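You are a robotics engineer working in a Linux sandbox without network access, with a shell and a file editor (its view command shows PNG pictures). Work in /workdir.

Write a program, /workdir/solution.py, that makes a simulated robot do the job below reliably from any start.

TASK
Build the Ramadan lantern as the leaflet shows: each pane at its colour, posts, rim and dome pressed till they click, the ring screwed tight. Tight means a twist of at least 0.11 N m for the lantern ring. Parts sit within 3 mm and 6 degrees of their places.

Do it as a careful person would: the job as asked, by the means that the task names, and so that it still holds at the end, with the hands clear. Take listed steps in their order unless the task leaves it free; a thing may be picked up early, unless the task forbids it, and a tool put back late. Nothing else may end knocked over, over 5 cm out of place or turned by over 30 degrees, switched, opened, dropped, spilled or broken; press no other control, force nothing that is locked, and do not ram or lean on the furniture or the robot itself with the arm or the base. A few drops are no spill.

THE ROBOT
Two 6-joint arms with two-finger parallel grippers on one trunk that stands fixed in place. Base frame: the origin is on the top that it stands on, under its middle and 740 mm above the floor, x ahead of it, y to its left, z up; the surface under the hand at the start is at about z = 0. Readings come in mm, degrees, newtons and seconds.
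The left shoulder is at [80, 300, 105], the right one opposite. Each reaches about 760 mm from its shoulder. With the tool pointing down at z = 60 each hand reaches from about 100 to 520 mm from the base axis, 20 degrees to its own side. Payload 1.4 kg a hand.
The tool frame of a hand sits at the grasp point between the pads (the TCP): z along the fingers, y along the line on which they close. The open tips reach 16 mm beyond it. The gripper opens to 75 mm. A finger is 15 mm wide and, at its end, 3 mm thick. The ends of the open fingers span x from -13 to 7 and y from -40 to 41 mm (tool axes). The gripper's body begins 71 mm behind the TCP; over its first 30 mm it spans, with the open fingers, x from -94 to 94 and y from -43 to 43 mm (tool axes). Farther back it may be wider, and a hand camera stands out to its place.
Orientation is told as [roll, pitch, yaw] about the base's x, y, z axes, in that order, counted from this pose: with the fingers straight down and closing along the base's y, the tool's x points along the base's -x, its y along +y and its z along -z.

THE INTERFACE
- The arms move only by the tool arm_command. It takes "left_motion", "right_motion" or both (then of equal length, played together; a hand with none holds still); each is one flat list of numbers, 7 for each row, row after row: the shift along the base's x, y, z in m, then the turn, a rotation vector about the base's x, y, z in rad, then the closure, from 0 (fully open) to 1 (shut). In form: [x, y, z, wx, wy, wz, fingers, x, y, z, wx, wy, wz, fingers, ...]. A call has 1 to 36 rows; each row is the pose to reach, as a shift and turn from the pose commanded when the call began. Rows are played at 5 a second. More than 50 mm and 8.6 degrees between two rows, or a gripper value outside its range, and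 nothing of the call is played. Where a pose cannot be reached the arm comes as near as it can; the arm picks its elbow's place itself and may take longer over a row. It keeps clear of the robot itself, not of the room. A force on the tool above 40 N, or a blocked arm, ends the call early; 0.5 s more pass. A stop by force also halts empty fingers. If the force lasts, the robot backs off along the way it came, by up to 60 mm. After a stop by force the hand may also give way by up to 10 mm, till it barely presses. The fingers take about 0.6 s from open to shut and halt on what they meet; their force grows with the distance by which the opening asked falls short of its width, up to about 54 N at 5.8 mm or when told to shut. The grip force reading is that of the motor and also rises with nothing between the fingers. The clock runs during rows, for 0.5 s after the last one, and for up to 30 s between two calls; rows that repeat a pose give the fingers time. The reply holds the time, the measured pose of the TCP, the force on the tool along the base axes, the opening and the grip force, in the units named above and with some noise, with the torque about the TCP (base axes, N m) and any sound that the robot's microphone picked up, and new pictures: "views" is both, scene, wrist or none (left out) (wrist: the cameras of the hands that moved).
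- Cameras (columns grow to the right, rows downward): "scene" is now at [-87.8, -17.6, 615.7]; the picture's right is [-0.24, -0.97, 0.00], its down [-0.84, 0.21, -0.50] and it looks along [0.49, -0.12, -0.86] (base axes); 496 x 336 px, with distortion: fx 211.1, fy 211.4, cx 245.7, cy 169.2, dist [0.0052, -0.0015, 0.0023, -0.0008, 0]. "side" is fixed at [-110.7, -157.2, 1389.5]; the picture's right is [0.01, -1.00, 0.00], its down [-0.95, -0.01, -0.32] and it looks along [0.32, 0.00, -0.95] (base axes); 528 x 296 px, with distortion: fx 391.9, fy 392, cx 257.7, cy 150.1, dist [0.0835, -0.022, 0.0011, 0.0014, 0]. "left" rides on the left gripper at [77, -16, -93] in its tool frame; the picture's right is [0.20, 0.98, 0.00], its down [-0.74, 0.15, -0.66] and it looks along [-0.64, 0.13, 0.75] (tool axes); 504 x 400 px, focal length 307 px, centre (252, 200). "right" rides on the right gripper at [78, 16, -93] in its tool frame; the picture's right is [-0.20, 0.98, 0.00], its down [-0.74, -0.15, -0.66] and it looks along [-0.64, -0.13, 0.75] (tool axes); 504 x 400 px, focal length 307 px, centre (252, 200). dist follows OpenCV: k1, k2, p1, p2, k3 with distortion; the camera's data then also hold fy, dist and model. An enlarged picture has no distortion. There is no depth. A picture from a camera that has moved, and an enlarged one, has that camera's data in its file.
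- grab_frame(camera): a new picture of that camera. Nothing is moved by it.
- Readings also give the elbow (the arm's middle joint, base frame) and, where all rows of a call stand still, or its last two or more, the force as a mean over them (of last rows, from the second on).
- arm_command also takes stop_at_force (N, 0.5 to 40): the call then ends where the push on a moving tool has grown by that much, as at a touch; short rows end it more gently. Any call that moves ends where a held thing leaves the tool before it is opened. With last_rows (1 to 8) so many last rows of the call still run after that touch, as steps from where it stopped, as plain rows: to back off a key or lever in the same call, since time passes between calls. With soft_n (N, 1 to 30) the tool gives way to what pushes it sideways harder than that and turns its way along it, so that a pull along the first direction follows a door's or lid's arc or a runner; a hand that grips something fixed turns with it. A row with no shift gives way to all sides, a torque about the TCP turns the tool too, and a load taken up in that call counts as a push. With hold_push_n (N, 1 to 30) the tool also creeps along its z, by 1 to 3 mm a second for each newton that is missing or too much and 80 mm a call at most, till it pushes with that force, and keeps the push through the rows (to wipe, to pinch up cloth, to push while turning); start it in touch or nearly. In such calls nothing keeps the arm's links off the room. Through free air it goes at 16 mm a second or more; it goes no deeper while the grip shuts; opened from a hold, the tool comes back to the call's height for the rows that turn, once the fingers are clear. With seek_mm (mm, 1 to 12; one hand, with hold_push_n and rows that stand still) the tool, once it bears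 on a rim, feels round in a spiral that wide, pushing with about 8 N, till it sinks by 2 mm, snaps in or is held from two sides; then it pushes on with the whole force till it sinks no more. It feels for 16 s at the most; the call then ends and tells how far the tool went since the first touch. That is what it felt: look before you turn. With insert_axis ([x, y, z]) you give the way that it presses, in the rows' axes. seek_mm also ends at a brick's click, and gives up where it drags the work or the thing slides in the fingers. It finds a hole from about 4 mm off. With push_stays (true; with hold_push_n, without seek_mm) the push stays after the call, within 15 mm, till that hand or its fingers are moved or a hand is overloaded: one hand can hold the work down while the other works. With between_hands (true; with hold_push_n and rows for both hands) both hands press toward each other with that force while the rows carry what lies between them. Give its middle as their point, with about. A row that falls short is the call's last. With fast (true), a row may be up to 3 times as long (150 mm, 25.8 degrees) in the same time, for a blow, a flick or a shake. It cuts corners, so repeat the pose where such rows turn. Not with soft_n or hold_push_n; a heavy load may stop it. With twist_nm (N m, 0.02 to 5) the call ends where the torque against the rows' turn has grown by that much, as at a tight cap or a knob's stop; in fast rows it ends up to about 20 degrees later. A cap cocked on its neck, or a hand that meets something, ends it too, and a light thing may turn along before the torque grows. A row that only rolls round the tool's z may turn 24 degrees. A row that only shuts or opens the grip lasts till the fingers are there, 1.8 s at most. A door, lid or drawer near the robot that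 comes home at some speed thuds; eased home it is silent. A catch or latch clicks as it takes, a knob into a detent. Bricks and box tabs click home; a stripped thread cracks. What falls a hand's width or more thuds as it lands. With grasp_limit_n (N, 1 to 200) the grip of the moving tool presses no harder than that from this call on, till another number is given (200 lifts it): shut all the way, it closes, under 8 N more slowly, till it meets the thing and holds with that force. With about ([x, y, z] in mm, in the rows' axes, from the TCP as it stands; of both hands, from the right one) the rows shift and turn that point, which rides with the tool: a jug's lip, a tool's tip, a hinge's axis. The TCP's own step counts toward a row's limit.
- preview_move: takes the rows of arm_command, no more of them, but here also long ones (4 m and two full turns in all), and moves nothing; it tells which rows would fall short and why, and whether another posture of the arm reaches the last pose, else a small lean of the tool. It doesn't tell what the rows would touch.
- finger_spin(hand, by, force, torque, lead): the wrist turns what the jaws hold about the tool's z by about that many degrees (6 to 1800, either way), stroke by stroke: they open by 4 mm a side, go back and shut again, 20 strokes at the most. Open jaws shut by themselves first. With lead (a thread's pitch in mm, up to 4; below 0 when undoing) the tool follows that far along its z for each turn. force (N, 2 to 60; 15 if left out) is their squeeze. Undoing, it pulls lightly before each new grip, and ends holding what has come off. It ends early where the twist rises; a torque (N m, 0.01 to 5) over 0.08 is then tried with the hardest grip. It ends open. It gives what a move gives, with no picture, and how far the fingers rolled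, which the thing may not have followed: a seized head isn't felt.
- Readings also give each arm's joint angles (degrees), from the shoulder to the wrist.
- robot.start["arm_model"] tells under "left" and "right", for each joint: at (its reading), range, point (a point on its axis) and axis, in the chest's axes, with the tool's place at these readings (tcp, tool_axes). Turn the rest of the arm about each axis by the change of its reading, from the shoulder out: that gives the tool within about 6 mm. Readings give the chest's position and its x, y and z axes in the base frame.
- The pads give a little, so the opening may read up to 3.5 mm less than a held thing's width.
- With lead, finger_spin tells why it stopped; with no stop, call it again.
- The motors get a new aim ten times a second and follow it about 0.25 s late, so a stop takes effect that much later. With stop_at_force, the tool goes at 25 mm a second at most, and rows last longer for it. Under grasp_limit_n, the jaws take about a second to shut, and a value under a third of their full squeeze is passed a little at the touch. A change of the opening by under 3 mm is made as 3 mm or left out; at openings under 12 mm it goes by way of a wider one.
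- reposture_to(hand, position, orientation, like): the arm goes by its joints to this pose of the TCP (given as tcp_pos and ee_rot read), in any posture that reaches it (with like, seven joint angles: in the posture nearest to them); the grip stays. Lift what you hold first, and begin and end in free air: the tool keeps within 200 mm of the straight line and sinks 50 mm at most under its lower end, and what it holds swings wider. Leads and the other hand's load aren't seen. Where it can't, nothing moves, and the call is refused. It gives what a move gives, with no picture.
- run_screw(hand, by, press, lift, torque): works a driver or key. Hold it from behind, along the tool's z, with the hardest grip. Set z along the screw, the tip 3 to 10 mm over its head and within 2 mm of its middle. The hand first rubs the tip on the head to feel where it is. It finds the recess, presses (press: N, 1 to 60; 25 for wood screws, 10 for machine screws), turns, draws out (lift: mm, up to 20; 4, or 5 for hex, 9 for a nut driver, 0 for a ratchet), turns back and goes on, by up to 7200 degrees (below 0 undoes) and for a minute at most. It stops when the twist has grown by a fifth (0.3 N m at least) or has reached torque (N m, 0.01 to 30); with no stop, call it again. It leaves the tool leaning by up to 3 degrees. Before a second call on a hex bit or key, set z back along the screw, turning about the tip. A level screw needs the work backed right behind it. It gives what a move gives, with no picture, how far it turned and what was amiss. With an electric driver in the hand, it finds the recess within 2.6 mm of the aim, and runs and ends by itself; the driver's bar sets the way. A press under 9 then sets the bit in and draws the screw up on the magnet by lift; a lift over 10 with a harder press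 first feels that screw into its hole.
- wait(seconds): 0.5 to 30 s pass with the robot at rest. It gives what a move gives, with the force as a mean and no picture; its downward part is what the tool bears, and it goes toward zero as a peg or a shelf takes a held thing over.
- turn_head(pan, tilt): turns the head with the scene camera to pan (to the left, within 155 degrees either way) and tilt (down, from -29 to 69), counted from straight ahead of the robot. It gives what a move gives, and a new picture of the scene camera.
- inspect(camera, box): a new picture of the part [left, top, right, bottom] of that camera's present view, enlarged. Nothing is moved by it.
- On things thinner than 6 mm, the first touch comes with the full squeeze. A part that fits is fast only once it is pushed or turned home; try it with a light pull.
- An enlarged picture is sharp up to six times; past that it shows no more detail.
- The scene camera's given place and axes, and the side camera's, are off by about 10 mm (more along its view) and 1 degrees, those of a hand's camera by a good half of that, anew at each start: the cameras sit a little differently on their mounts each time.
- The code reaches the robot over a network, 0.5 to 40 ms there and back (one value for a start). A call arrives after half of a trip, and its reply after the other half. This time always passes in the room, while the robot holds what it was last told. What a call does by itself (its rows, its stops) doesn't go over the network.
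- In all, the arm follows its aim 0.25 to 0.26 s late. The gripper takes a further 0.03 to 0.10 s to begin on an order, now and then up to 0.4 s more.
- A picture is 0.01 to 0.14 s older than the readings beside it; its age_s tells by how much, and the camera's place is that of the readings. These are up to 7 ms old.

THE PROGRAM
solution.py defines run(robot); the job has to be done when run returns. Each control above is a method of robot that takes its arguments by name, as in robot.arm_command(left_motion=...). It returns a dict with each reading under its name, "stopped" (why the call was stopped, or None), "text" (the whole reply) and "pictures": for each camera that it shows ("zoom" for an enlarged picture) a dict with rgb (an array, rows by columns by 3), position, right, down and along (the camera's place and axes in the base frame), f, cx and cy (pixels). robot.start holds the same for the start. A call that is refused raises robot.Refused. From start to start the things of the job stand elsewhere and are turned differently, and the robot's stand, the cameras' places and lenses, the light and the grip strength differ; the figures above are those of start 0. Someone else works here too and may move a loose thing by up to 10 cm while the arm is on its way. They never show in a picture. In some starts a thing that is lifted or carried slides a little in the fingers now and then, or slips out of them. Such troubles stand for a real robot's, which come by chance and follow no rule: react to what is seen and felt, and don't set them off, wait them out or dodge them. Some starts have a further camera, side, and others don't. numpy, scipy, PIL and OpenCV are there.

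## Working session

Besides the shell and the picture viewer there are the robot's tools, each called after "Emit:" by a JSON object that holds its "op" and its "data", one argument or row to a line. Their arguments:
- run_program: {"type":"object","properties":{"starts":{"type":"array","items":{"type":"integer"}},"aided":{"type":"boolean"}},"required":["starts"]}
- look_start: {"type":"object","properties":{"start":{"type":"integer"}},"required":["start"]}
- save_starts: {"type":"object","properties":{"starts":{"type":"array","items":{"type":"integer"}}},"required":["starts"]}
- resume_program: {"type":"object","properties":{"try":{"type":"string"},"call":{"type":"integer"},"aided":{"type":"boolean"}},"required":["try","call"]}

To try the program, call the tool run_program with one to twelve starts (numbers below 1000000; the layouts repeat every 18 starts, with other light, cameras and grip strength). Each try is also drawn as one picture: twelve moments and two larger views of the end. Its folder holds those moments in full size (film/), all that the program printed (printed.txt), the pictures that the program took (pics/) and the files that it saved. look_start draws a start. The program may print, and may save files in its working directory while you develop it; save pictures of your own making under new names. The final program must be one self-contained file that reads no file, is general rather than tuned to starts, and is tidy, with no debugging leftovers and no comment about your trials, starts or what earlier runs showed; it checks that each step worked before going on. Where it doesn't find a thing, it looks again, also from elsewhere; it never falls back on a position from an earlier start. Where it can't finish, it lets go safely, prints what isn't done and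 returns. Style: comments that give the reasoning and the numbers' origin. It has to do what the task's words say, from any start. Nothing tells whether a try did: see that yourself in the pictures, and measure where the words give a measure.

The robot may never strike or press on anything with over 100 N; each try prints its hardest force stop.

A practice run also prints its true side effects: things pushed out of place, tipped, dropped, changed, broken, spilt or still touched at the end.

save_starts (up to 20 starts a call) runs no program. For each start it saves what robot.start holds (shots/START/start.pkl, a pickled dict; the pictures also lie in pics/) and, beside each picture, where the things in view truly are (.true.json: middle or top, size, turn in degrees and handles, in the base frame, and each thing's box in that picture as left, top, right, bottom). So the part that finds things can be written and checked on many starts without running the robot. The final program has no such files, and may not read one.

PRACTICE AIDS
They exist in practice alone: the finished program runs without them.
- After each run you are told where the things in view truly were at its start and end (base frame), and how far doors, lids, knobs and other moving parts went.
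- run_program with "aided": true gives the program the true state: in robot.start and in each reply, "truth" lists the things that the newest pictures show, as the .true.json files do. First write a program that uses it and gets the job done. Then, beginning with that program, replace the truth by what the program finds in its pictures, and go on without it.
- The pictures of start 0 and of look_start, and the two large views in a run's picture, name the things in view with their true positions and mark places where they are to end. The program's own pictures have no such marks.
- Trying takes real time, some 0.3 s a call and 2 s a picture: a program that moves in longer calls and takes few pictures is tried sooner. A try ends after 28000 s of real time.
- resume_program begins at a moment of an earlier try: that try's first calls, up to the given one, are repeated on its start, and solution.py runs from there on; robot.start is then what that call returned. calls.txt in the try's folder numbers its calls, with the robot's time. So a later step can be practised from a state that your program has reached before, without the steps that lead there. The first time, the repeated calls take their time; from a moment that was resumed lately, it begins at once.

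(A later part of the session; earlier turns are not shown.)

View /workdir/tmp/scene0.png

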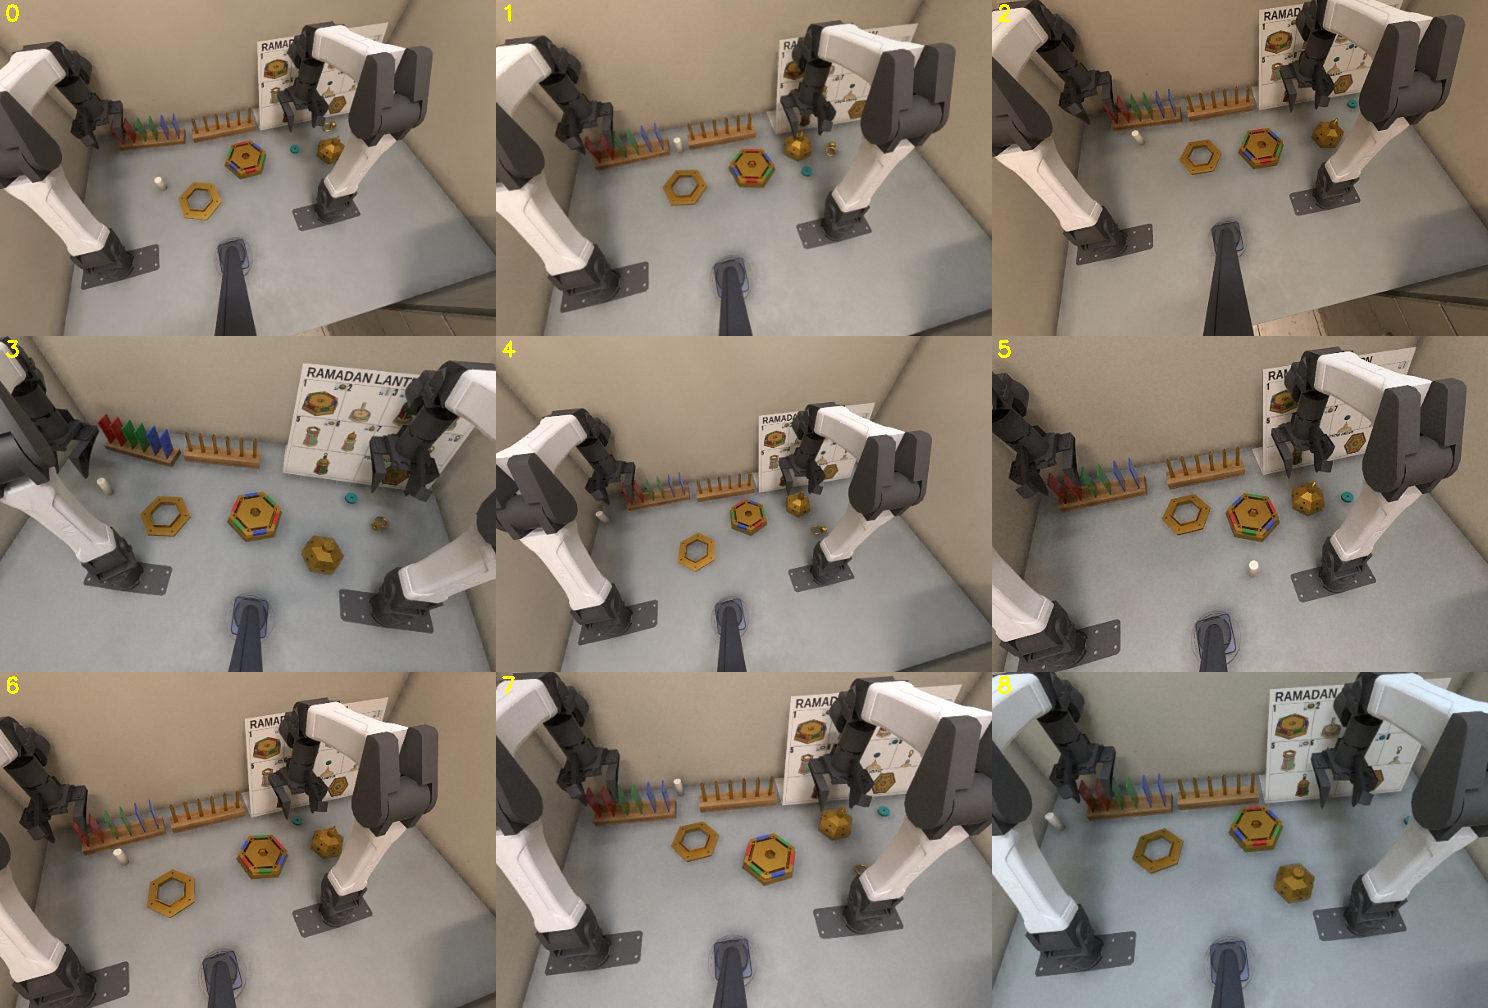

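View /workdir/tmp/scene1.png

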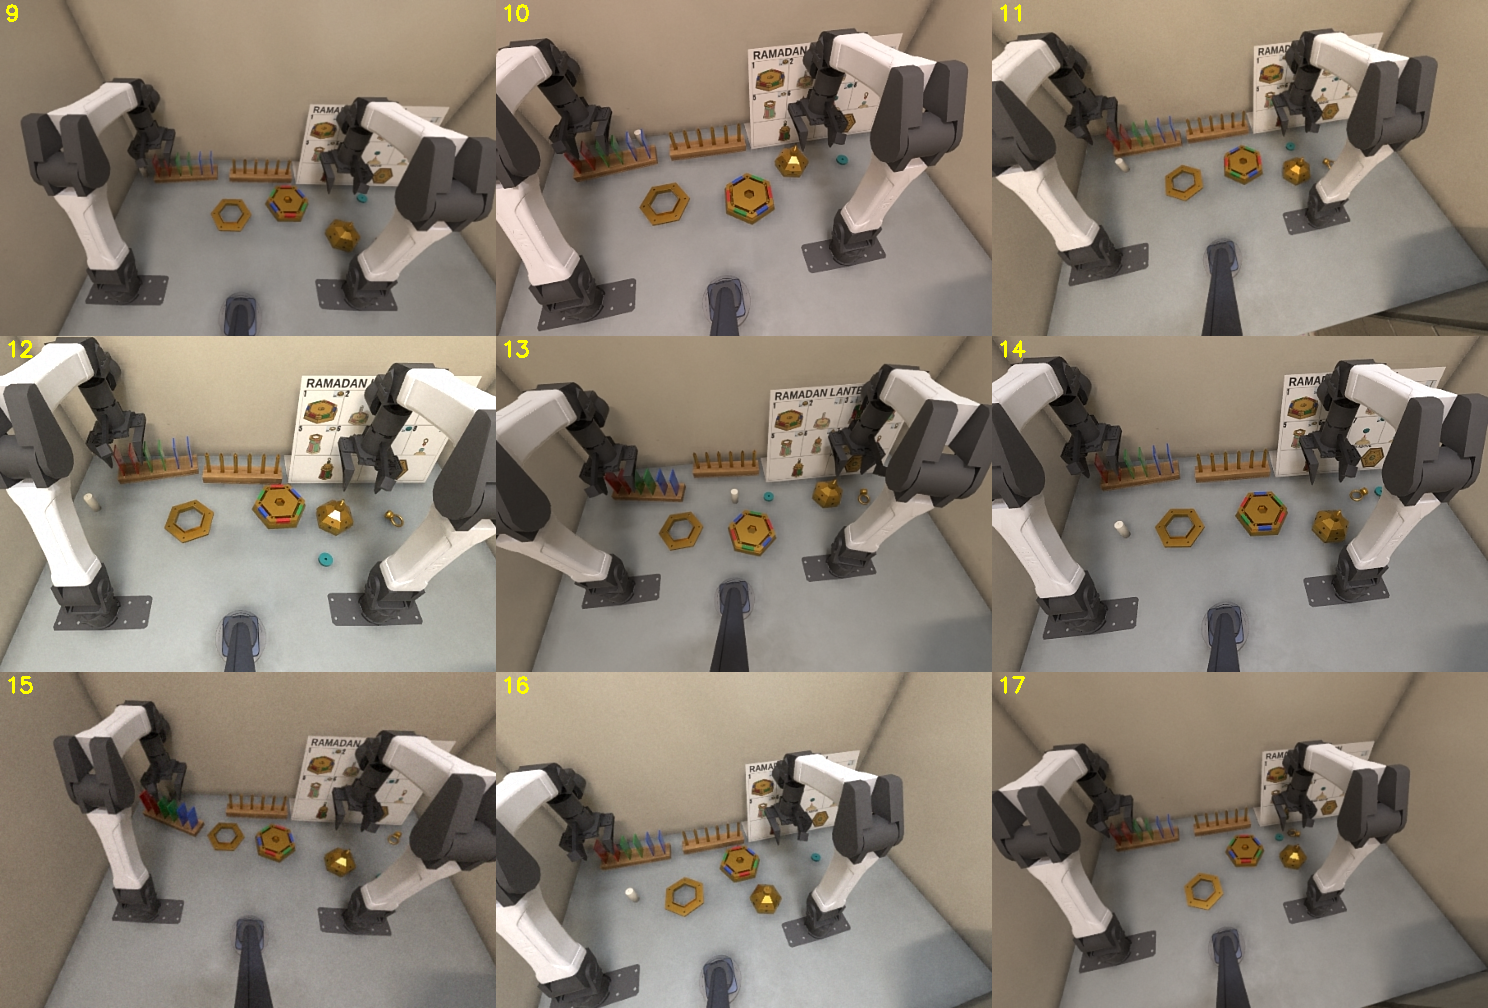

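```bash
cd /workdir; grep "^[0-9]* \[\|pane\|post" tmp/o.txt | awk '/^[0-9]/{print "START", $1; next} {print}' | python3 -c "
import sys,re
cur=None;rows={}
for l in sys.stdin:
    if l.startswith('START'): cur=l.split()[1]; rows[cur]=[]; continue
    rows[cur].append(l.strip())
for k,v in rows.items():
    p=[x for x in v if 'pane' in x]; q=[x for x in v if 'post' in x]
    f=lambda x: re.sub(r'\.0','',x.split('] ')[0].replace(' pane','').replace('lantern post',''))+'] '+x.split('] ')[2].split(' [')[0]
    print(k,' | '.join(f(x) for x in p)); print('    ',f(q[0]),f(q[-1]), len(q), v[0].split('] ')[1], q[0].split('] ')[1])
"
cat > solution.py <<'E'
import numpy as np
def run(robot):
    rows=[]
    for i in range(1,9):
        a=i/8
        rows+=[-0.15*a,-0.22*a,0.1*a,0,0,0,0]
    r=robot.arm_command(right_motion=rows,views='both')
    print(r['text'])
    print(r.keys())
    r=robot.turn_head(pan=-35,tilt=40)
    print(r['text'])
    p=r['pictures']['scene']
    def proj(P):
        d=np.array(P)-p['position']
        z=d@p['along']
        return p['cx']+p['f']*(d@p['right'])/z, p['cy']+p['f']*(d@p['down'])/z
    def box(P,w):
        u,v=proj(P)
        return [int(u-w),int(v-w*0.68),int(u+w),int(v+w*0.68)]
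    r=robot.inspect(camera='scene',box=box([480,-420,130],80)); print(r['text'], {k:(v if k!='rgb' else v.shape) for k,v in r['pictures']['zoom'].items()})
    for y in (-300,-420,-540):
        for z in (200,80):
            r=robot.inspect(camera='scene',box=box([480,y,z],32))
    r=robot.inspect(camera='scene',box=box([305,-109,20],40))
    r=robot.inspect(camera='scene',box=box([320,-400,20],40))
    print(r.get('truth'))
E
```

```text
0 red [491, 302, 56] -7.0 2 | green [481, 223, 56] -7.0 2 | blue [472, 143, 56] -7.0 2 | red [486, 262, 56] -7.0 2 | green [477, 183, 56] -7.0 2 | blue [467, 104, 56] -7.0 2
      [453, 40, 54] -90.0 0  [453, -160, 54] -90.0 0 6 [42.0, 4.0, 102.0 [11.0, 11.0, 98.0
1 red [449, 343, 56] 2.0 2 | green [452, 263, 56] 2.0 2 | blue [455, 183, 56] 2.0 2 | red [450, 303, 56] 2.0 2 | green [453, 223, 56] 2.0 2 | blue [457, 143, 56] 2.0 2
      [453, 40, 54] -90.0 0  [453, -160, 54] -90.0 0 6 [42.0, 4.0, 102.0 [11.0, 11.0, 98.0
2 red [477, 298, 56] -3.0 2 | green [473, 218, 56] -3.0 2 | blue [469, 138, 56] -3.0 2 | red [475, 258, 56] -3.0 2 | green [471, 178, 56] -3.0 2 | blue [467, 98, 56] -3.0 2
      [453, 40, 54] -90.0 0  [453, -160, 54] -90.0 0 6 [42.0, 4.0, 102.0 [11.0, 11.0, 98.0
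3 red [471, 497, 56] -11.0 2 | green [456, 419, 56] -11.0 2 | blue [441, 340, 56] -11.0 2 | red [464, 458, 56] -11.0 2 | green [448, 379, 56] -11.0 2 | blue [433, 301, 56] -11.0 2
      [453, 240, 54] -90.0 0  [453, 40, 54] -90.0 0 6 [42.0, 4.0, 102.0 [11.0, 11.0, 98.0
4 red [474, 304, 56] 2.0 2 | green [477, 224, 56] 2.0 2 | blue [480, 145, 56] 2.0 2 | red [476, 264, 56] 2.0 2 | green [478, 185, 56] 2.0 2 | blue [481, 105, 56] 2.0 2
      [453, 40, 54] -90.0 0  [453, -160, 54] -90.0 0 6 [42.0, 4.0, 102.0 [11.0, 11.0, 98.0
5 red [454, 340, 56] 1.0 2 | green [455, 260, 56] 1.0 2 | blue [457, 180, 56] 1.0 2 | red [454, 300, 56] 1.0 2 | green [456, 220, 56] 1.0 2 | blue [457, 140, 56] 1.0 2
      [453, 40, 54] -90.0 0  [453, -160, 54] -90.0 0 6 [42.0, 4.0, 102.0 [11.0, 11.0, 98.0
6 red [455, 297, 56] 3.0 2 | green [459, 217, 56] 3.0 2 | blue [464, 137, 56] 3.0 2 | red [457, 257, 56] 3.0 2 | green [462, 177, 56] 3.0 2 | blue [466, 97, 56] 3.0 2
      [455, 40, 54] -89.0 0  [459, -160, 54] -89.0 0 6 [42.0, 4.0, 102.0 [11.0, 11.0, 98.0
7 red [448, 348, 56] 0.0 2 | green [448, 268, 56] 0.0 2 | blue [448, 188, 56] 0.0 2 | red [448, 308, 56] 0.0 2 | green [448, 228, 56] 0.0 2 | blue [448, 148, 56] 0.0 2
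      [453, 40, 54] -90.0 0  [453, -160, 54] -90.0 0 6 [42.0, 4.0, 102.0 [11.0, 11.0, 98.0
8 red [453, 343, 56] 0.0 2 | green [453, 263, 56] 0.0 2 | blue [453, 183, 56] 0.0 2 | red [453, 303, 56] 0.0 2 | green [453, 223, 56] 0.0 2 | blue [453, 143, 56] 0.0 2
      [453, 90, 54] -90.0 0  [453, -110, 54] -90.0 0 6 [42.0, 4.0, 102.0 [11.0, 11.0, 98.0
9 red [448, 324, 56] 6.0 2 | green [456, 244, 56] 6.0 2 | blue [464, 164, 56] 6.0 2 | red [452, 284, 56] 6.0 2 | green [460, 204, 56] 6.0 2 | blue [467, 125, 56] 6.0 2
      [453, 40, 54] -90.0 0  [453, -160, 54] -90.0 0 6 [42.0, 4.0, 102.0 [11.0, 11.0, 98.0
10 red [434, 369, 56] 5.0 2 | green [442, 290, 56] 5.0 2 | blue [450, 210, 56] 5.0 2 | red [438, 330, 56] 5.0 2 | green [446, 250, 56] 5.0 2 | blue [453, 170, 56] 5.0 2
      [451, 91, 54] -91.0 0  [446, -109, 54] -91.0 0 6 [42.0, 4.0, 102.0 [11.0, 11.0, 98.0
11 red [449, 298, 56] 2.0 2 | green [451, 218, 56] 2.0 2 | blue [453, 138, 56] 2.0 2 | red [450, 258, 56] 2.0 2 | green [452, 178, 56] 2.0 2 | blue [455, 98, 56] 2.0 2
      [453, 40, 54] -90.0 0  [453, -160, 54] -90.0 0 6 [42.0, 4.0, 102.0 [11.0, 11.0, 98.0
12 red [461, 346, 56] 10.0 2 | green [475, 268, 56] 10.0 2 | blue [488, 189, 56] 10.0 2 | red [468, 307, 56] 10.0 2 | green [481, 228, 56] 10.0 2 | blue [495, 149, 56] 10.0 2
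      [452, 92, 54] -92.0 0  [445, -108, 54] -92.0 0 6 [42.0, 4.0, 102.0 [11.0, 11.0, 98.0
13 red [392, 357, 56] -9.0 2 | green [379, 278, 56] -9.0 2 | blue [367, 199, 56] -9.0 2 | red [385, 318, 56] -9.0 2 | green [373, 239, 56] -9.0 2 | blue [360, 160, 56] -9.0 2
      [450, 91, 54] -94.0 0  [437, -109, 54] -94.0 0 6 [42.0, 4.0, 102.0 [11.0, 11.0, 98.0
14 red [460, 327, 56] 6.0 2 | green [468, 247, 56] 6.0 2 | blue [476, 167, 56] 6.0 2 | red [464, 287, 56] 6.0 2 | green [472, 207, 56] 6.0 2 | blue [480, 128, 56] 6.0 2
      [453, 40, 54] -90.0 0  [453, -160, 54] -90.0 0 6 [42.0, 4.0, 102.0 [11.0, 11.0, 98.0
15 red [437, 400, 56] -22.0 2 | green [407, 325, 56] -22.0 2 | blue [377, 251, 56] -22.0 2 | red [422, 363, 56] -22.0 2 | green [392, 288, 56] -22.0 2 | blue [362, 214, 56] -22.0 2
      [453, 90, 54] -90.0 0  [453, -110, 54] -90.0 0 6 [42.0, 4.0, 102.0 [11.0, 11.0, 98.0
16 red [459, 322, 56] -2.0 2 | green [456, 242, 56] -2.0 2 | blue [453, 162, 56] -2.0 2 | red [458, 282, 56] -2.0 2 | green [455, 202, 56] -2.0 2 | blue [451, 122, 56] -2.0 2
      [451, 41, 54] -91.0 0  [448, -159, 54] -91.0 0 6 [42.0, 4.0, 102.0 [11.0, 11.0, 98.0
17 red [446, 340, 56] 1.0 2 | green [448, 260, 56] 1.0 2 | blue [450, 180, 56] 1.0 2 | red [447, 300, 56] 1.0 2 | green [449, 220, 56] 1.0 2 | blue [451, 140, 56] 1.0 2
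      [453, 40, 54] -90.0 0  [453, -160, 54] -90.0 0 6 [42.0, 4.0, 102.0 [11.0, 11.0, 98.0
```

Emit:
{"op": "run_program", "data": {
  "starts": [0],
  "aided": true
}}

```text
start 0: the program ran to its end; ended at 3 s after 11 calls; force stops 0; side effects: none; picture: runs/002_start0/film.png
truly, at the start (base frame, mm): lantern base middle [305.0, -109.0, 19.0], turned -88.0 degrees; lantern candle middle [269.0, 176.0, 29.0], turned -149.0 degrees; red pane middle [491.0, 302.0, 56.0], turned -7.0 degrees; green pane middle [481.0, 223.0, 56.0], turned -7.0 degrees; blue pane middle [472.0, 143.0, 56.0], turned -7.0 degrees; red pane middle [486.0, 262.0, 56.0], turned -7.0 degrees; green pane middle [477.0, 183.0, 56.0], turned -7.0 degrees; blue pane middle [467.0, 104.0, 56.0], turned -7.0 degrees; lantern crown middle [304.0, -291.0, 6.0], turned 144.0 degrees; lantern post middle [453.0, 40.0, 54.0], turned -90.0 degrees; lantern post middle [453.0, 0.0, 54.0], turned -90.0 degrees; lantern post middle [453.0, -40.0, 54.0], turned -90.0 degrees; lantern post middle [453.0, -80.0, 54.0], turned -90.0 degrees; lantern post middle [453.0, -120.0, 54.0], turned -90.0 degrees; lantern post middle [453.0, -160.0, 54.0], turned -90.0 degrees; lantern rim middle [195.0, 69.0, 8.0], turned 10.0 degrees
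truly, at the end (base frame, mm): lantern base middle [305.0, -109.0, 19.0], turned -88.0 degrees; lantern candle middle [269.0, 176.0, 29.0], turned -149.0 degrees; red pane middle [491.0, 302.0, 56.0], turned -7.0 degrees; green pane middle [481.0, 223.0, 56.0], turned -7.0 degrees; blue pane middle [472.0, 143.0, 56.0], turned -7.0 degrees; red pane middle [486.0, 262.0, 56.0], turned -7.0 degrees; green pane middle [477.0, 183.0, 56.0], turned -7.0 degrees; blue pane middle [467.0, 104.0, 56.0], turned -7.0 degrees; lantern crown middle [304.0, -291.0, 6.0], turned 144.0 degrees; lantern post middle [453.0, 40.0, 54.0], turned -90.0 degrees; lantern post middle [453.0, 0.0, 54.0], turned -90.0 degrees; lantern post middle [453.0, -40.0, 54.0], turned -90.0 degrees; lantern post middle [453.0, -80.0, 54.0], turned -90.0 degrees; lantern post middle [453.0, -120.0, 54.0], turned -90.0 degrees; lantern post middle [453.0, -160.0, 54.0], turned -90.0 degrees; lantern rim middle [195.0, 69.0, 8.0], turned 10.0 degrees
3.06 times; it has an f, cx and cy of its own {'position': array([-80.9, -55.3, 645.6]), 'right': array([-0.5733, -0.8193,  0.    ]), 'down': array([-0.5268,  0.3687, -0.7659]), 'along': array([ 0.6275, -0.4391, -0.643 ]), 'f': 646.9, 'cx': 265.1, 'cy': 193.6, 'age_s': 0.037, 'rgb': (331, 496, 3)}
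[{'name': 'lantern base', 'centre': [305.0, -109.0, 19.0], 'size': [154.0, 133.0, 38.0], 'yaw': -88.0, 'tilt': 0, 'foot_top_z': [0.0, 38.0]}, {'name': 'lantern candle', 'centre': [269.0, 176.0, 29.0], 'size': [22.0, 22.0, 58.0], 'yaw': -149.0, 'tilt': 0, 'foot_top_z': [0.0, 58.0]}, {'name': 'red pane', 'centre': [491.0, 302.0, 56.0], 'size': [42.0, 4.0, 102.0], 'yaw': -7.0, 'tilt': 2, 'foot_top_z': [5.0, 107.0]}, {'name': 'green pane', 'centre': [481.0, 223.0, 56.0], 'size': [42.0, 4.0, 102.0], 'yaw': -7.0, 'tilt': 2, 'foot_top_z': [5.0, 107.0]}, {'name': 'blue pane', 'centre': [472.0, 143.0, 56.0], 'size': [42.0, 4.0, 102.0], 'yaw': -7.0, 'tilt': 2, 'foot_top_z': [5.0, 107.0]}, {'name': 'red pane', 'centre': [486.0, 262.0, 56.0], 'size': [42.0, 4.0, 102.0], 'yaw': -7.0, 'tilt': 2, 'foot_top_z': [5.0, 107.0]}, {'name': 'green pane', 'centre': [477.0, 183.0, 56.0], 'size': [42.0, 4.0, 102.0], 'yaw': -7.0, 'tilt': 2, 'foot_top_z': [5.0, 107.0]}, {'name': 'blue pane', 'centre': [467.0, 104.0, 56.0], 'size': [42.0, 4.0, 102.0], 'yaw': -7.0, 'tilt': 2, 'foot_top_z': [5.0, 107.0]}, {'name': 'lantern crown', 'centre': [304.0, -291.0, 6.0], 'size': [34.0, 34.0, 12.0], 'yaw': 144.0, 'tilt': 0, 'foot_top_z': [0.0, 12.0]}, {'name': 'lantern post', 'centre': [453.0, 40.0, 54.0], 'size': [11.0, 11.0, 98.0], 'yaw': -90.0, 'tilt': 0, 'foot_top_z': [5.0, 103.0]}, {'name': 'lantern post', 'centre': [453.0, 0.0, 54.0], 'size': [11.0, 11.0, 98.0], 'yaw': -90.0, 'tilt': 0, 'foot_top_z': [5.0, 103.0]}, {'name': 'lantern post', 'centre': [453.0, -40.0, 54.0], 'size': [11.0, 11.0, 98.0], 'yaw': -90.0, 'tilt': 0, 'foot_top_z': [5.0, 103.0]}, {'name': 'lantern post', 'centre': [453.0, -80.0, 54.0], 'size': [11.0, 11.0, 98.0], 'yaw': -90.0, 'tilt': 0, 'foot_top_z': [5.0, 103.0]}, {'name': 'lantern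 post', 'centre': [453.0, -120.0, 54.0], 'size': [11.0, 11.0, 98.0], 'yaw': -90.0, 'tilt': 0, 'foot_top_z': [5.0, 103.0]}, {'name': 'lantern post', 'centre': [453.0, -160.0, 54.0], 'size': [11.0, 11.0, 98.0], 'yaw': -90.0, 'tilt': 0, 'foot_top_z': [5.0, 103.0]}, {'name': 'lantern rim', 'centre': [195.0, 69.0, 8.0], 'size': [138.0, 120.0, 16.0], 'yaw': 10.0, 'tilt': 0, 'foot_top_z': [0.0, 16.0]}]
```

```bash
cd /workdir; ls -R runs/002_start0; cat runs/002_start0/calls.txt; cut -c1-400 runs/002_start0/printed.txt | head -70
```

```text
runs/002_start0:
calls.txt
film
film.png
pics
printed.txt
solution.py

runs/002_start0/film:
00_0s.png
01_0s.png
02_2s.png
03_2s.png
04_2s.png
05_2s.png
06_3s.png
07_3s.png
08_3s.png
09_3s.png
10_3s.png
11_3s.png

runs/002_start0/pics:
000_left.json
000_left.png
000_right.json
000_right.png
000_scene.json
000_scene.png
000_side.json
000_side.png
001_right.json
001_right.png
001_scene.json
001_scene.png
002_scene.json
002_scene.png
003_zoom.json
003_zoom.png
004_zoom.json
004_zoom.png
005_zoom.json
005_zoom.png
006_zoom.json
006_zoom.png
007_zoom.json
007_zoom.png
008_zoom.json
008_zoom.png
009_zoom.json
009_zoom.png
010_zoom.json
010_zoom.png
011_zoom.json
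011_zoom.png
1 1.6 s arm_command
2 2.9 s turn_head
3 2.9 s inspect
4 2.9 s inspect
5 3.0 s inspect
6 3.0 s inspect
7 3.1 s inspect
8 3.1 s inspect
9 3.1 s inspect
10 3.2 s inspect
11 3.2 s inspect
time: 1.6
left_tcp_pos: [397.0, 294.4, 120.7]
left_ee_rot: [-0.6, 0.7, 0.1]
left_contact_force: [-0.5, -0.4, 0.0]
left_ft_torque: [0.01, -0.01, 0.0]
left_width: 75.0
left_gripper_force: 0.1
left_joint angles: [0.5, 25.2, 0.0, 74.8, 80.7, 89.4, 0.7]
left_elbow: [192.0, 299.2, 343.9]
right_tcp_pos: [232.1, -407.1, 170.8]
right_ee_rot: [0.5, 1.3, -0.1]
right_contact_force: [-0.4, 0.5, -0.6]
right_ft_torque: [-0.04, -0.03, -0.03]
right_width: 75.0
right_gripper_force: 0.1
right_joint angles: [-26.3, -4.7, 0.0, 98.9, 87.2, 90.1, -26.1]
right_elbow: [58.1, -298.9, 368.1]
right hand out of reach, approached as far as the arm can: row 5 (row 5: joint 4 at its end (1 is at the shoulder); short by 31.0 mm and 0.0 degrees)
right joints allow a turn about the tool's z of: [90.0, -30.0]
chest position: [-0.2, -0.0, 105.0]
chest axes: [[1.0, 0.0, 0.0], [0.0, 1.0, 0.0], [0.0, 0.0, 1.0]]
head pan, tilt: [-13.7, 59.9]
dict_keys(['stopped', 'text', 'time', 'left_tcp_pos', 'left_ee_rot', 'left_contact_force', 'left_ft_torque', 'left_width', 'left_gripper_force', 'left_joint angles', 'left_elbow', 'right_tcp_pos', 'right_ee_rot', 'right_contact_force', 'right_ft_torque', 'right_width', 'right_gripper_force', 'right_joint angles', 'right_elbow', 'right hand out of reach, approached as far as the arm can', "right jo
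time: 2.9
left_tcp_pos: [397.0, 294.4, 120.7]
left_ee_rot: [-0.6, 0.7, 0.1]
left_contact_force: [-0.3, -0.2, 0.1]
left_ft_torque: [-0.01, -0.02, 0.03]
left_width: 75.0
left_gripper_force: 0.0
left_joint angles: [0.5, 25.2, 0.0, 74.8, 80.7, 89.4, 0.7]
left_elbow: [192.0, 299.2, 343.9]
right_tcp_pos: [232.0, -407.3, 170.9]
right_ee_rot: [0.5, 1.3, -0.2]
right_contact_force: [0.5, 0.5, -1.0]
right_ft_torque: [-0.02, -0.04, -0.02]
right_width: 75.0
right_gripper_force: 0.0
right_joint angles: [-26.4, -4.8, 0.0, 98.9, 87.2, 90.1, -26.2]
right_elbow: [58.1, -298.9, 368.1]
chest position: [-0.2, -0.0, 105.0]
chest axes: [[1.0, 0.0, 0.0], [0.0, 1.0, 0.0], [0.0, 0.0, 1.0]]
head pan, tilt: [-35.0, 40.0]
3.06 times; it has an f, cx and cy of its own {'position': array([-80.9, -55.3, 645.6]), 'right': array([-0.5733, -0.8193,  0.    ]), 'down': array([-0.5268,  0.3687, -0.7659]), 'along': array([ 0.6275, -0.4391, -0.643 ]), 'f': 646.9, 'cx': 265.1, 'cy': 193.6, 'age_s': 0.037, 'rgb': (331, 496, 3)}
[{'name': 'lantern base', 'centre': [305.0, -109.0, 19.0], 'size': [154.0, 133.0, 38.0], 'yaw': -88.0, 'tilt': 0, 'foot_top_z': [0.0, 38.0]}, {'name': 'lantern candle', 'centre': [269.0, 176.0, 29.0], 'size': [22.0, 22.0, 58.0], 'yaw': -149.0, 'tilt': 0, 'foot_top_z': [0.0, 58.0]}, {'name': 'red pane', 'centre': [491.0, 302.0, 56.0], 'size': [42.0, 4.0, 102.0], 'yaw': -7.0, 'tilt': 2, 'foot_top_z'
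```

```bash
cd /workdir; cat > tmp/m.py <<'E'
import sys, cv2, numpy as np
# usage: m.py out cols scale files...
out=sys.argv[1]; cols=int(sys.argv[2]); sc=float(sys.argv[3]); fs=sys.argv[4:]
ims=[cv2.imread(f) for f in fs]
ims=[cv2.resize(i,None,fx=sc,fy=sc,interpolation=cv2.INTER_CUBIC if sc>1 else cv2.INTER_AREA) for i in ims]
H=max(i.shape[0] for i in ims); W=max(i.shape[1] for i in ims)
rows=(len(ims)+cols-1)//cols
M=np.zeros((rows*H,cols*W,3),np.uint8)
for k,(i,f) in enumerate(zip(ims,fs)):
    cv2.putText(i,f.split('/')[-1][:-4],(3,14),0,0.45,(0,255,255),1)
    M[k//cols*H:k//cols*H+i.shape[0],k%cols*W:k%cols*W+i.shape[1]]=i
cv2.imwrite(out,M)
E
python3 tmp/m.py tmp/a.png 3 1 runs/002_start0/pics/00[3-9]_zoom.png runs/002_start0/pics/01*_zoom.png; grep -n "joints allow" runs/002_start0/printed.txt | cut -c1-700
```

```text
19:right joints allow a turn about the tool's z of: [90.0, -30.0]
23:dict_keys(['stopped', 'text', 'time', 'left_tcp_pos', 'left_ee_rot', 'left_contact_force', 'left_ft_torque', 'left_width', 'left_gripper_force', 'left_joint angles', 'left_elbow', 'right_tcp_pos', 'right_ee_rot', 'right_contact_force', 'right_ft_torque', 'right_width', 'right_gripper_force', 'right_joint angles', 'right_elbow', 'right hand out of reach, approached as far as the arm can', "right joints allow a turn about the tool's z of", 'chest position', 'chest axes', 'head pan, tilt', 'truth', 'pictures'])
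```

View /workdir/tmp/a.png

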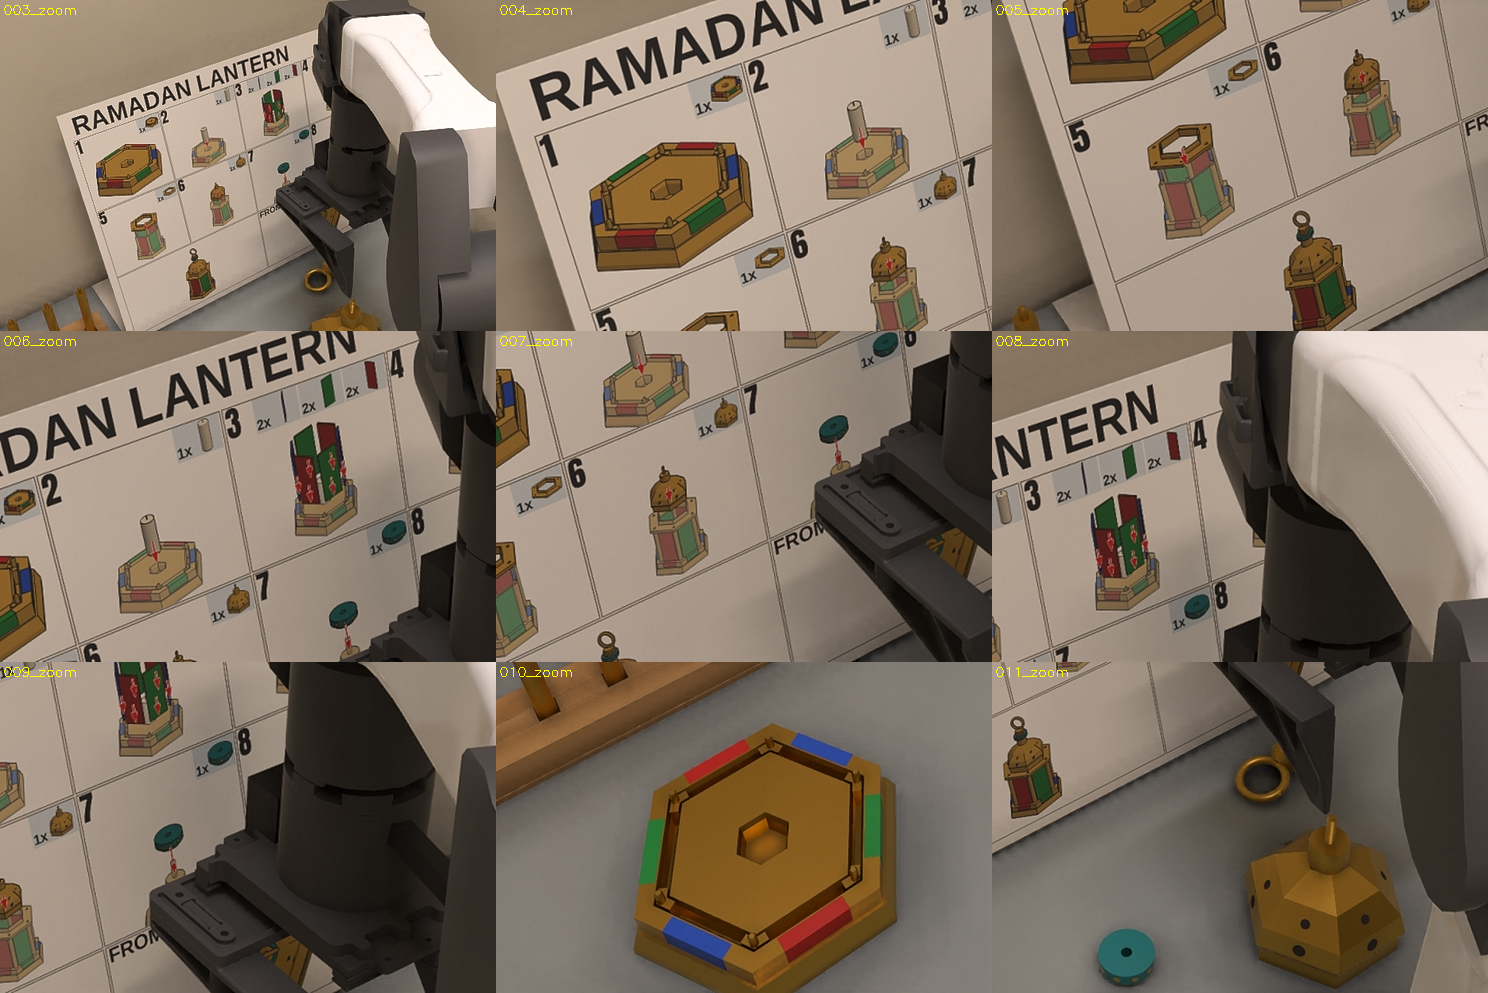

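View /workdir/runs/002_start0/film.png

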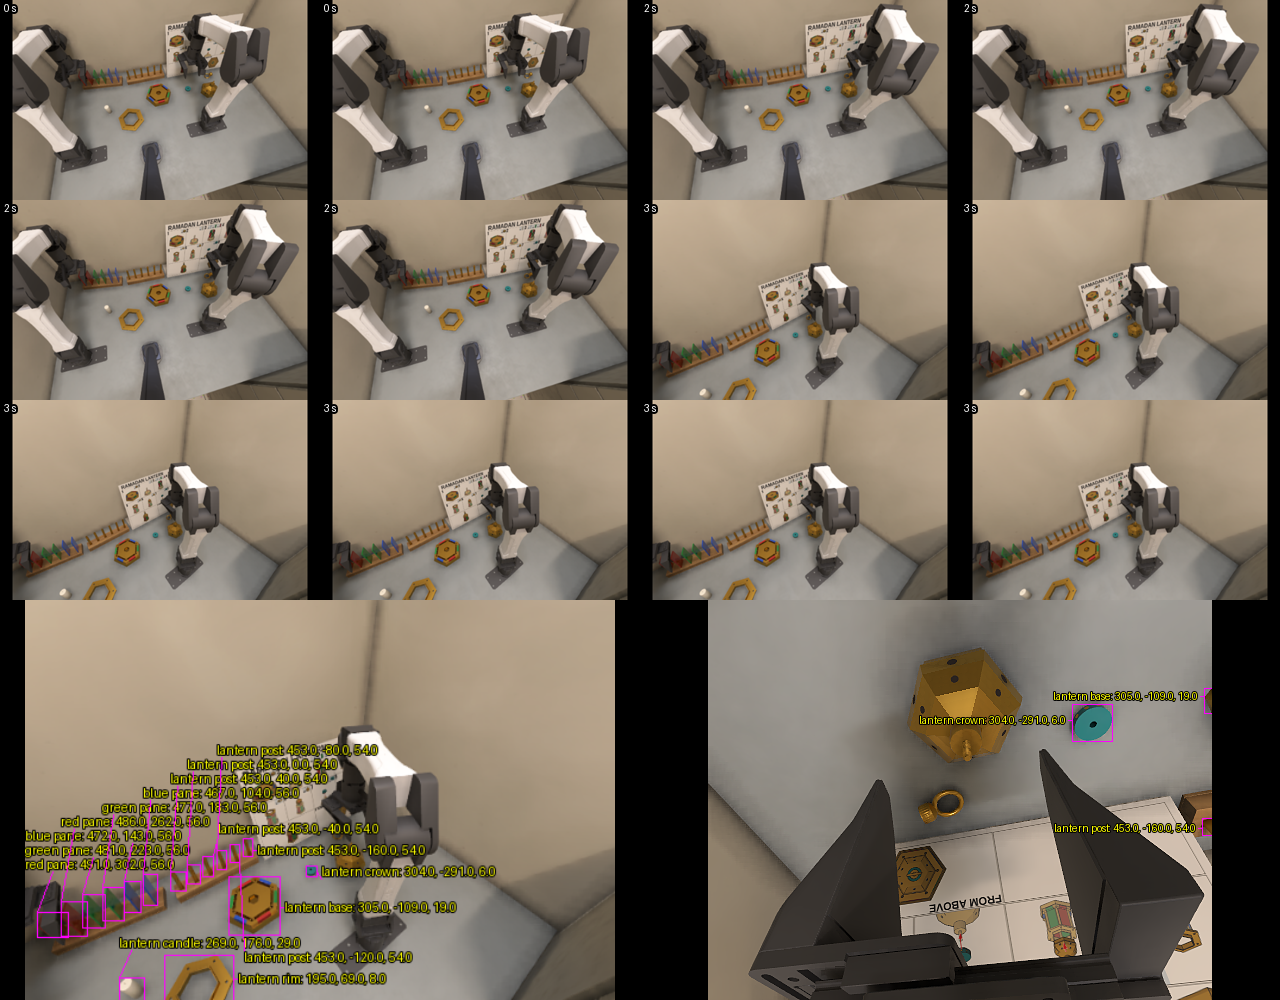

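```bash
cd /workdir; mkdir -p dev; cat > tmp/k.py <<'E'
import pickle, numpy as np
from scipy.spatial.transform import Rotation as Rot
np.set_printoptions(precision=2,suppress=True,linewidth=150)
for s in (0,3,13):
  d=pickle.load(open(f'shots/{s}/start.pkl','rb'))
  for h in ('left','right'):
    m=d['arm_model'][h]
    P=np.array(m['point']);A=np.array(m['axis']);q=np.array(m['at'])
    # to zero config: q=[0,0,0,90,90,90,0]
    ref=np.array([0,0,0,90,90,90,0.])
    tcp=np.array(m['tcp']);ax=np.array(m['tool_axes'])
    for i in range(7):
        if i==2: continue
        R=Rot.from_rotvec(A[i]/np.linalg.norm(A[i])*np.radians(ref[i]-q[i])).as_matrix()
        for j in range(i+1,7):
            P[j]=P[i]+R@(P[j]-P[i]);A[j]=R@A[j]
        tcp=P[i]+R@(tcp-P[i]);ax=(R@ax.T).T
    print(s,h,P.tolist().__repr__()[:0],P.ravel(),A.ravel(),tcp,ax.ravel())
E
python3 tmp/k.py
```

```text
0 left  [ 60.   300.   -40.9   80.   299.98  -0.    80.   299.98  -0.    79.99 300.01 264.07 325.   299.99 324.01 364.51 300.04 250.09 324.94 300.02 214.8 ] [ 0.  0. -1.  0.  1.  0.  0.  0.  0.  0.  1.  0.  0.  1.  0.  1. -0.  0. -0. -0.  1.] [280.95 299.99  83.74] [-1. -0. -0. -0.  1.  0.  0.  0. -1.]
0 right  [  60.   -300.    -40.9    80.   -300.01   -0.     80.   -300.01   -0.     79.99 -299.93  264.01  324.98 -300.03  324.04  364.48 -300.03  250.06
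  324.95 -300.03  214.73] [ 0.  0.  1. -0.  1.  0.  0.  0.  0. -0.  1.  0. -0.  1. -0. -1. -0. -0.  0. -0. -1.] [ 281.02 -300.02   83.72] [-1.  0. -0.  0.  1. -0.  0. -0. -1.]
3 left  [ 60.   300.   -40.9   80.02 299.97   0.    80.02 299.97   0.    80.02 299.97 264.   324.99 299.94 324.01 364.45 300.01 250.04 324.98 300.03 214.71] [ 0.  0. -1.  0.  1.  0.  0.  0.  0.  0.  1.  0.  0.  1.  0.  1. -0.  0. -0. -0.  1.] [281.06 300.02  83.77] [-1.  0. -0. -0.  1. -0.  0.  0. -1.]
3 right  [  60.   -300.    -40.9    80.   -299.97    0.     80.   -299.97    0.     80.06 -299.95  264.04  325.03 -299.91  324.06  364.55 -299.94  250.04
  324.98 -300.01  214.75] [ 0.  0.  1. -0.  1.  0.  0.  0.  0. -0.  1. -0. -0.  1. -0. -1. -0.  0. -0.  0. -1.] [ 281.01 -300.02   83.78] [-1.  0.  0.  0.  1. -0. -0.  0. -1.]
13 left  [ 60.   300.   -40.9   80.   299.98  -0.    80.   299.98  -0.    79.98 299.95 264.08 324.95 299.99 324.04 364.49 299.94 250.02 324.95 299.96 214.74] [ 0.  0. -1.  0.  1.  0.  0.  0.  0.  0.  1. -0.  0.  1.  0.  1. -0.  0. -0. -0.  1.] [280.96 300.    83.72] [-1. -0. -0. -0.  1. -0.  0.  0. -1.]
13 right  [  60.   -300.    -40.9    80.01 -300.02    0.     80.01 -300.02    0.     80.04 -299.98  264.06  324.98 -300.04  323.96  364.55 -300.01  249.99
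  325.03 -300.05  214.66] [ 0.  0.  1.  0.  1.  0.  0.  0.  0.  0.  1. -0.  0.  1. -0. -1.  0. -0. -0. -0. -1.] [ 280.98 -300.01   83.69] [-1.  0. -0.  0.  1. -0. -0. -0. -1.]
```

```bash
cd /workdir; cat > dev/kin.py <<'E'
import math
import numpy as np
from scipy.spatial.transform import Rotation as Rot

DOWN = np.diag([-1.0, 1.0, -1.0])   # tool axes at roll = pitch = yaw = 0
Z = np.array([0.0, 0.0, 1.0])


def rx(a):
    c, s = math.cos(math.radians(a)), math.sin(math.radians(a))
    return np.array([[1, 0, 0], [0, c, -s], [0, s, c]])


def ry(a):
    c, s = math.cos(math.radians(a)), math.sin(math.radians(a))
    return np.array([[c, 0, s], [0, 1, 0], [-s, 0, c]])


def rz(a):
    c, s = math.cos(math.radians(a)), math.sin(math.radians(a))
    return np.array([[c, -s, 0], [s, c, 0], [0, 0, 1]])


SIDE = {'left': 1.0, 'right': -1.0}
LIMITS = np.array([[-148, 148], [-88, 118], [2, 175], [-88, 88], [-88, 88], [-118, 118.0]])
WRIST = np.array([-44.0, 0.0, -166.3])
UPPER, FORE, FORE_BEND, DROP = 264.0, math.hypot(245, 60), math.degrees(math.atan2(60, 245)), 74.0


def ik(hand, p, R):
    """Joint angles (turn, shoulder, elbow, pitch, lean, roll), or None."""
    w = p + R @ WRIST - np.array([60.0, 300.0 * SIDE[hand], 105.0])
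    q1 = math.degrees(math.atan2(w[1], w[0]))
    M = rz(-q1) @ R @ DOWN            # = ry(a) rx(b) rz(c)
    b = math.degrees(math.asin(np.clip(-M[1, 2], -1, 1)))
    a = math.degrees(math.atan2(M[0, 2], M[2, 2]))
    c = math.degrees(math.atan2(M[1, 0], M[1, 1]))
    r = math.hypot(w[0], w[1]) - 20 + DROP * math.sin(math.radians(a))
    h = w[2] + DROP * math.cos(math.radians(a))
    d = math.hypot(r, h)
    k = (d * d - UPPER ** 2 - FORE ** 2) / (2 * UPPER * FORE)
    if abs(k) > 1:
        return None
    bend = math.acos(k)
    q2 = math.degrees(math.atan2(r, h) - math.atan2(FORE * math.sin(bend), UPPER + FORE * math.cos(bend)))
    q3 = math.degrees(bend) + FORE_BEND
    return np.array([q1, q2, q3, 180 + a - q2 - q3, b, c])


def margin(hand, p, R):
    q = ik(hand, p, R)
    if q is None:
        return -99.0
    return float(min(np.min(q - LIMITS[:, 0]), np.min(LIMITS[:, 1] - q), q[2] - FORE_BEND - 10))
E
cat > tmp/k2.py <<'E'
import sys; sys.path.insert(0,'dev')
from kin import *
np.set_printoptions(precision=1,suppress=True,linewidth=150)
print(ik('left',np.array([397.0, 294.6, 120.7]),rz(.1)@ry(.7)@rx(-.5)@DOWN))
print(ik('right',np.array([232.1, -407.1, 170.8]),rz(-.1)@ry(1.3)@rx(.5)@DOWN))
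# max z vs radial distance & tilt (forward), yaw 0 / 90
for yaw in (0,90):
  print('yaw',yaw)
  for tilt in (0,10,20,30,45,60,75,90):
    row=[]
    for r in range(150,651,50):
        R=ry(-tilt)@rz(yaw)@DOWN
        zs=[z for z in range(0,600,2) if margin('left',np.array([60+r,300,z]),R)>0]
        row.append(f'{min(zs):3d}-{max(zs):3d}' if zs else '   -   ')
    print(f'{tilt:3d}',' '.join(row))
print('r:',list(range(150,651,50)))
E
python3 tmp/k2.py
```

```text
[-0.6 25.2 74.9 80.7 -0.5  0.7]
[-26.3  -4.7  98.9  87.2  -0.1  26.2]
yaw 0
  0   0-168   0-178   0-178   0-168   0-146   0-110   0- 50    -       -       -       -   
 10   0-196   0-212   0-218   0-212   0-198   0-172   0-128   0- 40    -       -       -   
 20   0-228   0-248   0-258   0-258   0-250   0-228   0-194   0-130   0- 22    -       -   
 30   0-266   0-290   0-302   0-306   0-300   0-282   0-252   0-200   0-126   0-  2    -   
 45   0-334   0-360   0-374   0-378   0-372   0-358   0-326   0-288   0-236   0-168   0- 56
 60 100-412  32-436  20-446   0-448   0-440   0-422   0-398   0-368   0-328   0-276   0-206
 75 194-494 128-510  86-514  62-510   0-502   0-488   0-470   0-444   0-410   0-368   0-310
 90    -    220-570 146-574 138-572  82-566  74-554  54-538  20-514   0-484   0-446   0-396
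yaw 90
  0   0-154   0-172   0-178   0-176   0-164   0-142   0-104   0- 36    -       -       -   
 10   0-184   0-208   0-220   0-224   0-218   0-202   0-174   0-126   0- 22    -       -   
 20   0-214   0-248   0-266   0-274   0-272   0-260   0-236   0-198   0-128   0-  0    -   
 30   0-248   0-292   0-314   0-324   0-326   0-316   0-296   0-260   0-204   0-122    -   
 45  10-276  14-364   0-394   0-406   0-406   0-398   0-376   0-342   0-298   0-242   0-160
 60  36-200  64-446  62-476  16-484   0-482   0-466   0-446   0-418   0-382   0-336   0-274
 75  48-102 138-536 126-554 108-552  34-546   8-532   0-514   0-490   0-460   0-418   0-366
 90   0-116 228-598 190-598 176-598 126-598 116-598  96-580  62-558   4-528   0-488   0-438
r: [150, 200, 250, 300, 350, 400, 450, 500, 550, 600, 650]
```

```bash
cd /workdir; cat > dev/x0.py <<'E'

import pickle
CAM = {'left': np.array([77, -16, -93.0]), 'right': np.array([78, 16, -93.0])}
ALONG = {'left': np.array([-0.64, 0.13, 0.75]), 'right': np.array([-0.64, -0.13, 0.75])}
class Bot:
    def __init__(s, robot):
        s.r = robot; s.last = robot.start; s.cams = dict(robot.start['pictures']); s.grip = {'left': 0.0, 'right': 0.0}; s.log=[]
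    def upd(s, r):
        if 'left_tcp_pos' in r: s.last = r
        for k, v in r.get('pictures', {}).items():
            if k != 'zoom': s.cams[k] = v
        return r
    def pose(s, h):
        a = s.last[h + '_ee_rot']
        return np.array(s.last[h + '_tcp_pos']), rz(a[2]) @ ry(a[1]) @ rx(a[0]) @ DOWN
    def move(s, h, p, R=None, grip=None, step=30, **kw):
        p0, R0 = s.pose(h)
        if R is None: R = R0
        if grip is not None: s.grip[h] = grip
        p = np.array(p, float)
        w = Rot.from_matrix(R @ R0.T).as_rotvec()
        n = int(max(1, math.ceil(np.linalg.norm(p - p0) / step), math.ceil(np.degrees(np.linalg.norm(w)) / 8)))
        rows = []
        for i in range(1, n + 1):
            rows += list((p - p0) * i / n / 1000) + list(w * i / n) + [s.grip[h]]
        r = s.upd(s.r.arm_command(**{h + '_motion': [float(x) for x in rows]}, **kw))
        p1, R1 = s.pose(h)
        print(h, 'to', np.round(p, 1), 'err', np.round(p1 - p, 1), np.round(np.degrees(Rot.from_matrix(R1 @ R.T).as_rotvec()), 1), 'F', r[h + '_contact_force'], 'w', r[h+'_width'], r['stopped'], 'margin', round(margin(h, p, R)))
        for l in r['text'].split('\n'):
            if not any(l.startswith(k) for k in ('time', 'left_', 'right_', 'chest', 'head', 'left joints', 'right joints')): print('   >>', l)
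        return r
    def fingers(s, h, g, **kw):
        s.grip[h] = g
        r = s.upd(s.r.arm_command(**{h + '_motion': [0, 0, 0, 0, 0, 0, g] * 3}, **kw))
        print(h, 'fingers', g, r[h + '_width'], r[h + '_gripper_force'], r['stopped'])
        return r
    def grab(s, c):
        return s.upd(s.r.grab_frame(camera=c))['pictures'][c]
    def zoom(s, c, P, half):
        p = s.cams[c]
        d = np.array(P) - p['position']; z = d @ p['along']
        u = p['cx'] + p['f'] * (d @ p['right']) / z; v = p['cy'] + p['f'] * (d @ p['down']) / z
        H, W = p['rgb'].shape[:2]
        w = min(max(half * p['f'] / z, W / 12), W/2); hh = w * H / W
        u = np.clip(u, w, W - w); v = np.clip(v, hh, H - hh)
        return s.r.inspect(camera=c, box=[int(u - w), int(v - hh), int(u + w), int(v + hh)])['pictures']['zoom']
E
cat > dev/t1.py <<'E'

def run(robot):
    b = Bot(robot)
    # leaflet
    b.move('right', [250, -250, 170], DOWN)
    b.move('right', [170, -120, 160], rz(50) @ DOWN)
    b.upd(robot.turn_head(pan=-35, tilt=40))
    b.grab('right')
    b.move('right', [100, -560, 160], rz(-75) @ DOWN) if 0 else None
    b.move('right', [250, -250, 170], DOWN)
    b.move('right', [240, -420, 170], rz(-40)@DOWN)
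    b.move('right', [90, -530, 165], rz(-80)@DOWN)
    b.grab('scene')
    b.zoom('scene', [500, -430, 130], 250)
    b.zoom('scene', [500, -570, 200], 70)
    b.zoom('scene', [490, -570, 110], 70)
    b.zoom('scene', [480, -510, 40], 70)
    b.zoom('scene', [480, -350, 40], 70)
    b.zoom('scene', [400, -400, 20], 70)
    b.move('right', [240, -420, 170], rz(-40)@DOWN)
    b.move('right', [330, -400, 120], DOWN, views='wrist')
    b.zoom('right', [310, -410, 40], 70)
    b.zoom('right', [420, -400, 10], 35)
    b.move('right', [300, -250, 140], DOWN)
    b.move('right', [290, -120, 120], rz(10)@DOWN, views='wrist')
    b.zoom('right', [305, -109, 30], 85)
    b.zoom('right', [305, -109, 30], 25)
    for a in (-88,-28,32,92,152,212):
        b.zoom('right', [305+56*math.cos(math.radians(a)), -109+56*math.sin(math.radians(a)), 34], 20)
E
cat dev/kin.py dev/x0.py dev/t1.py > solution.py
```

```text
(no output)
```

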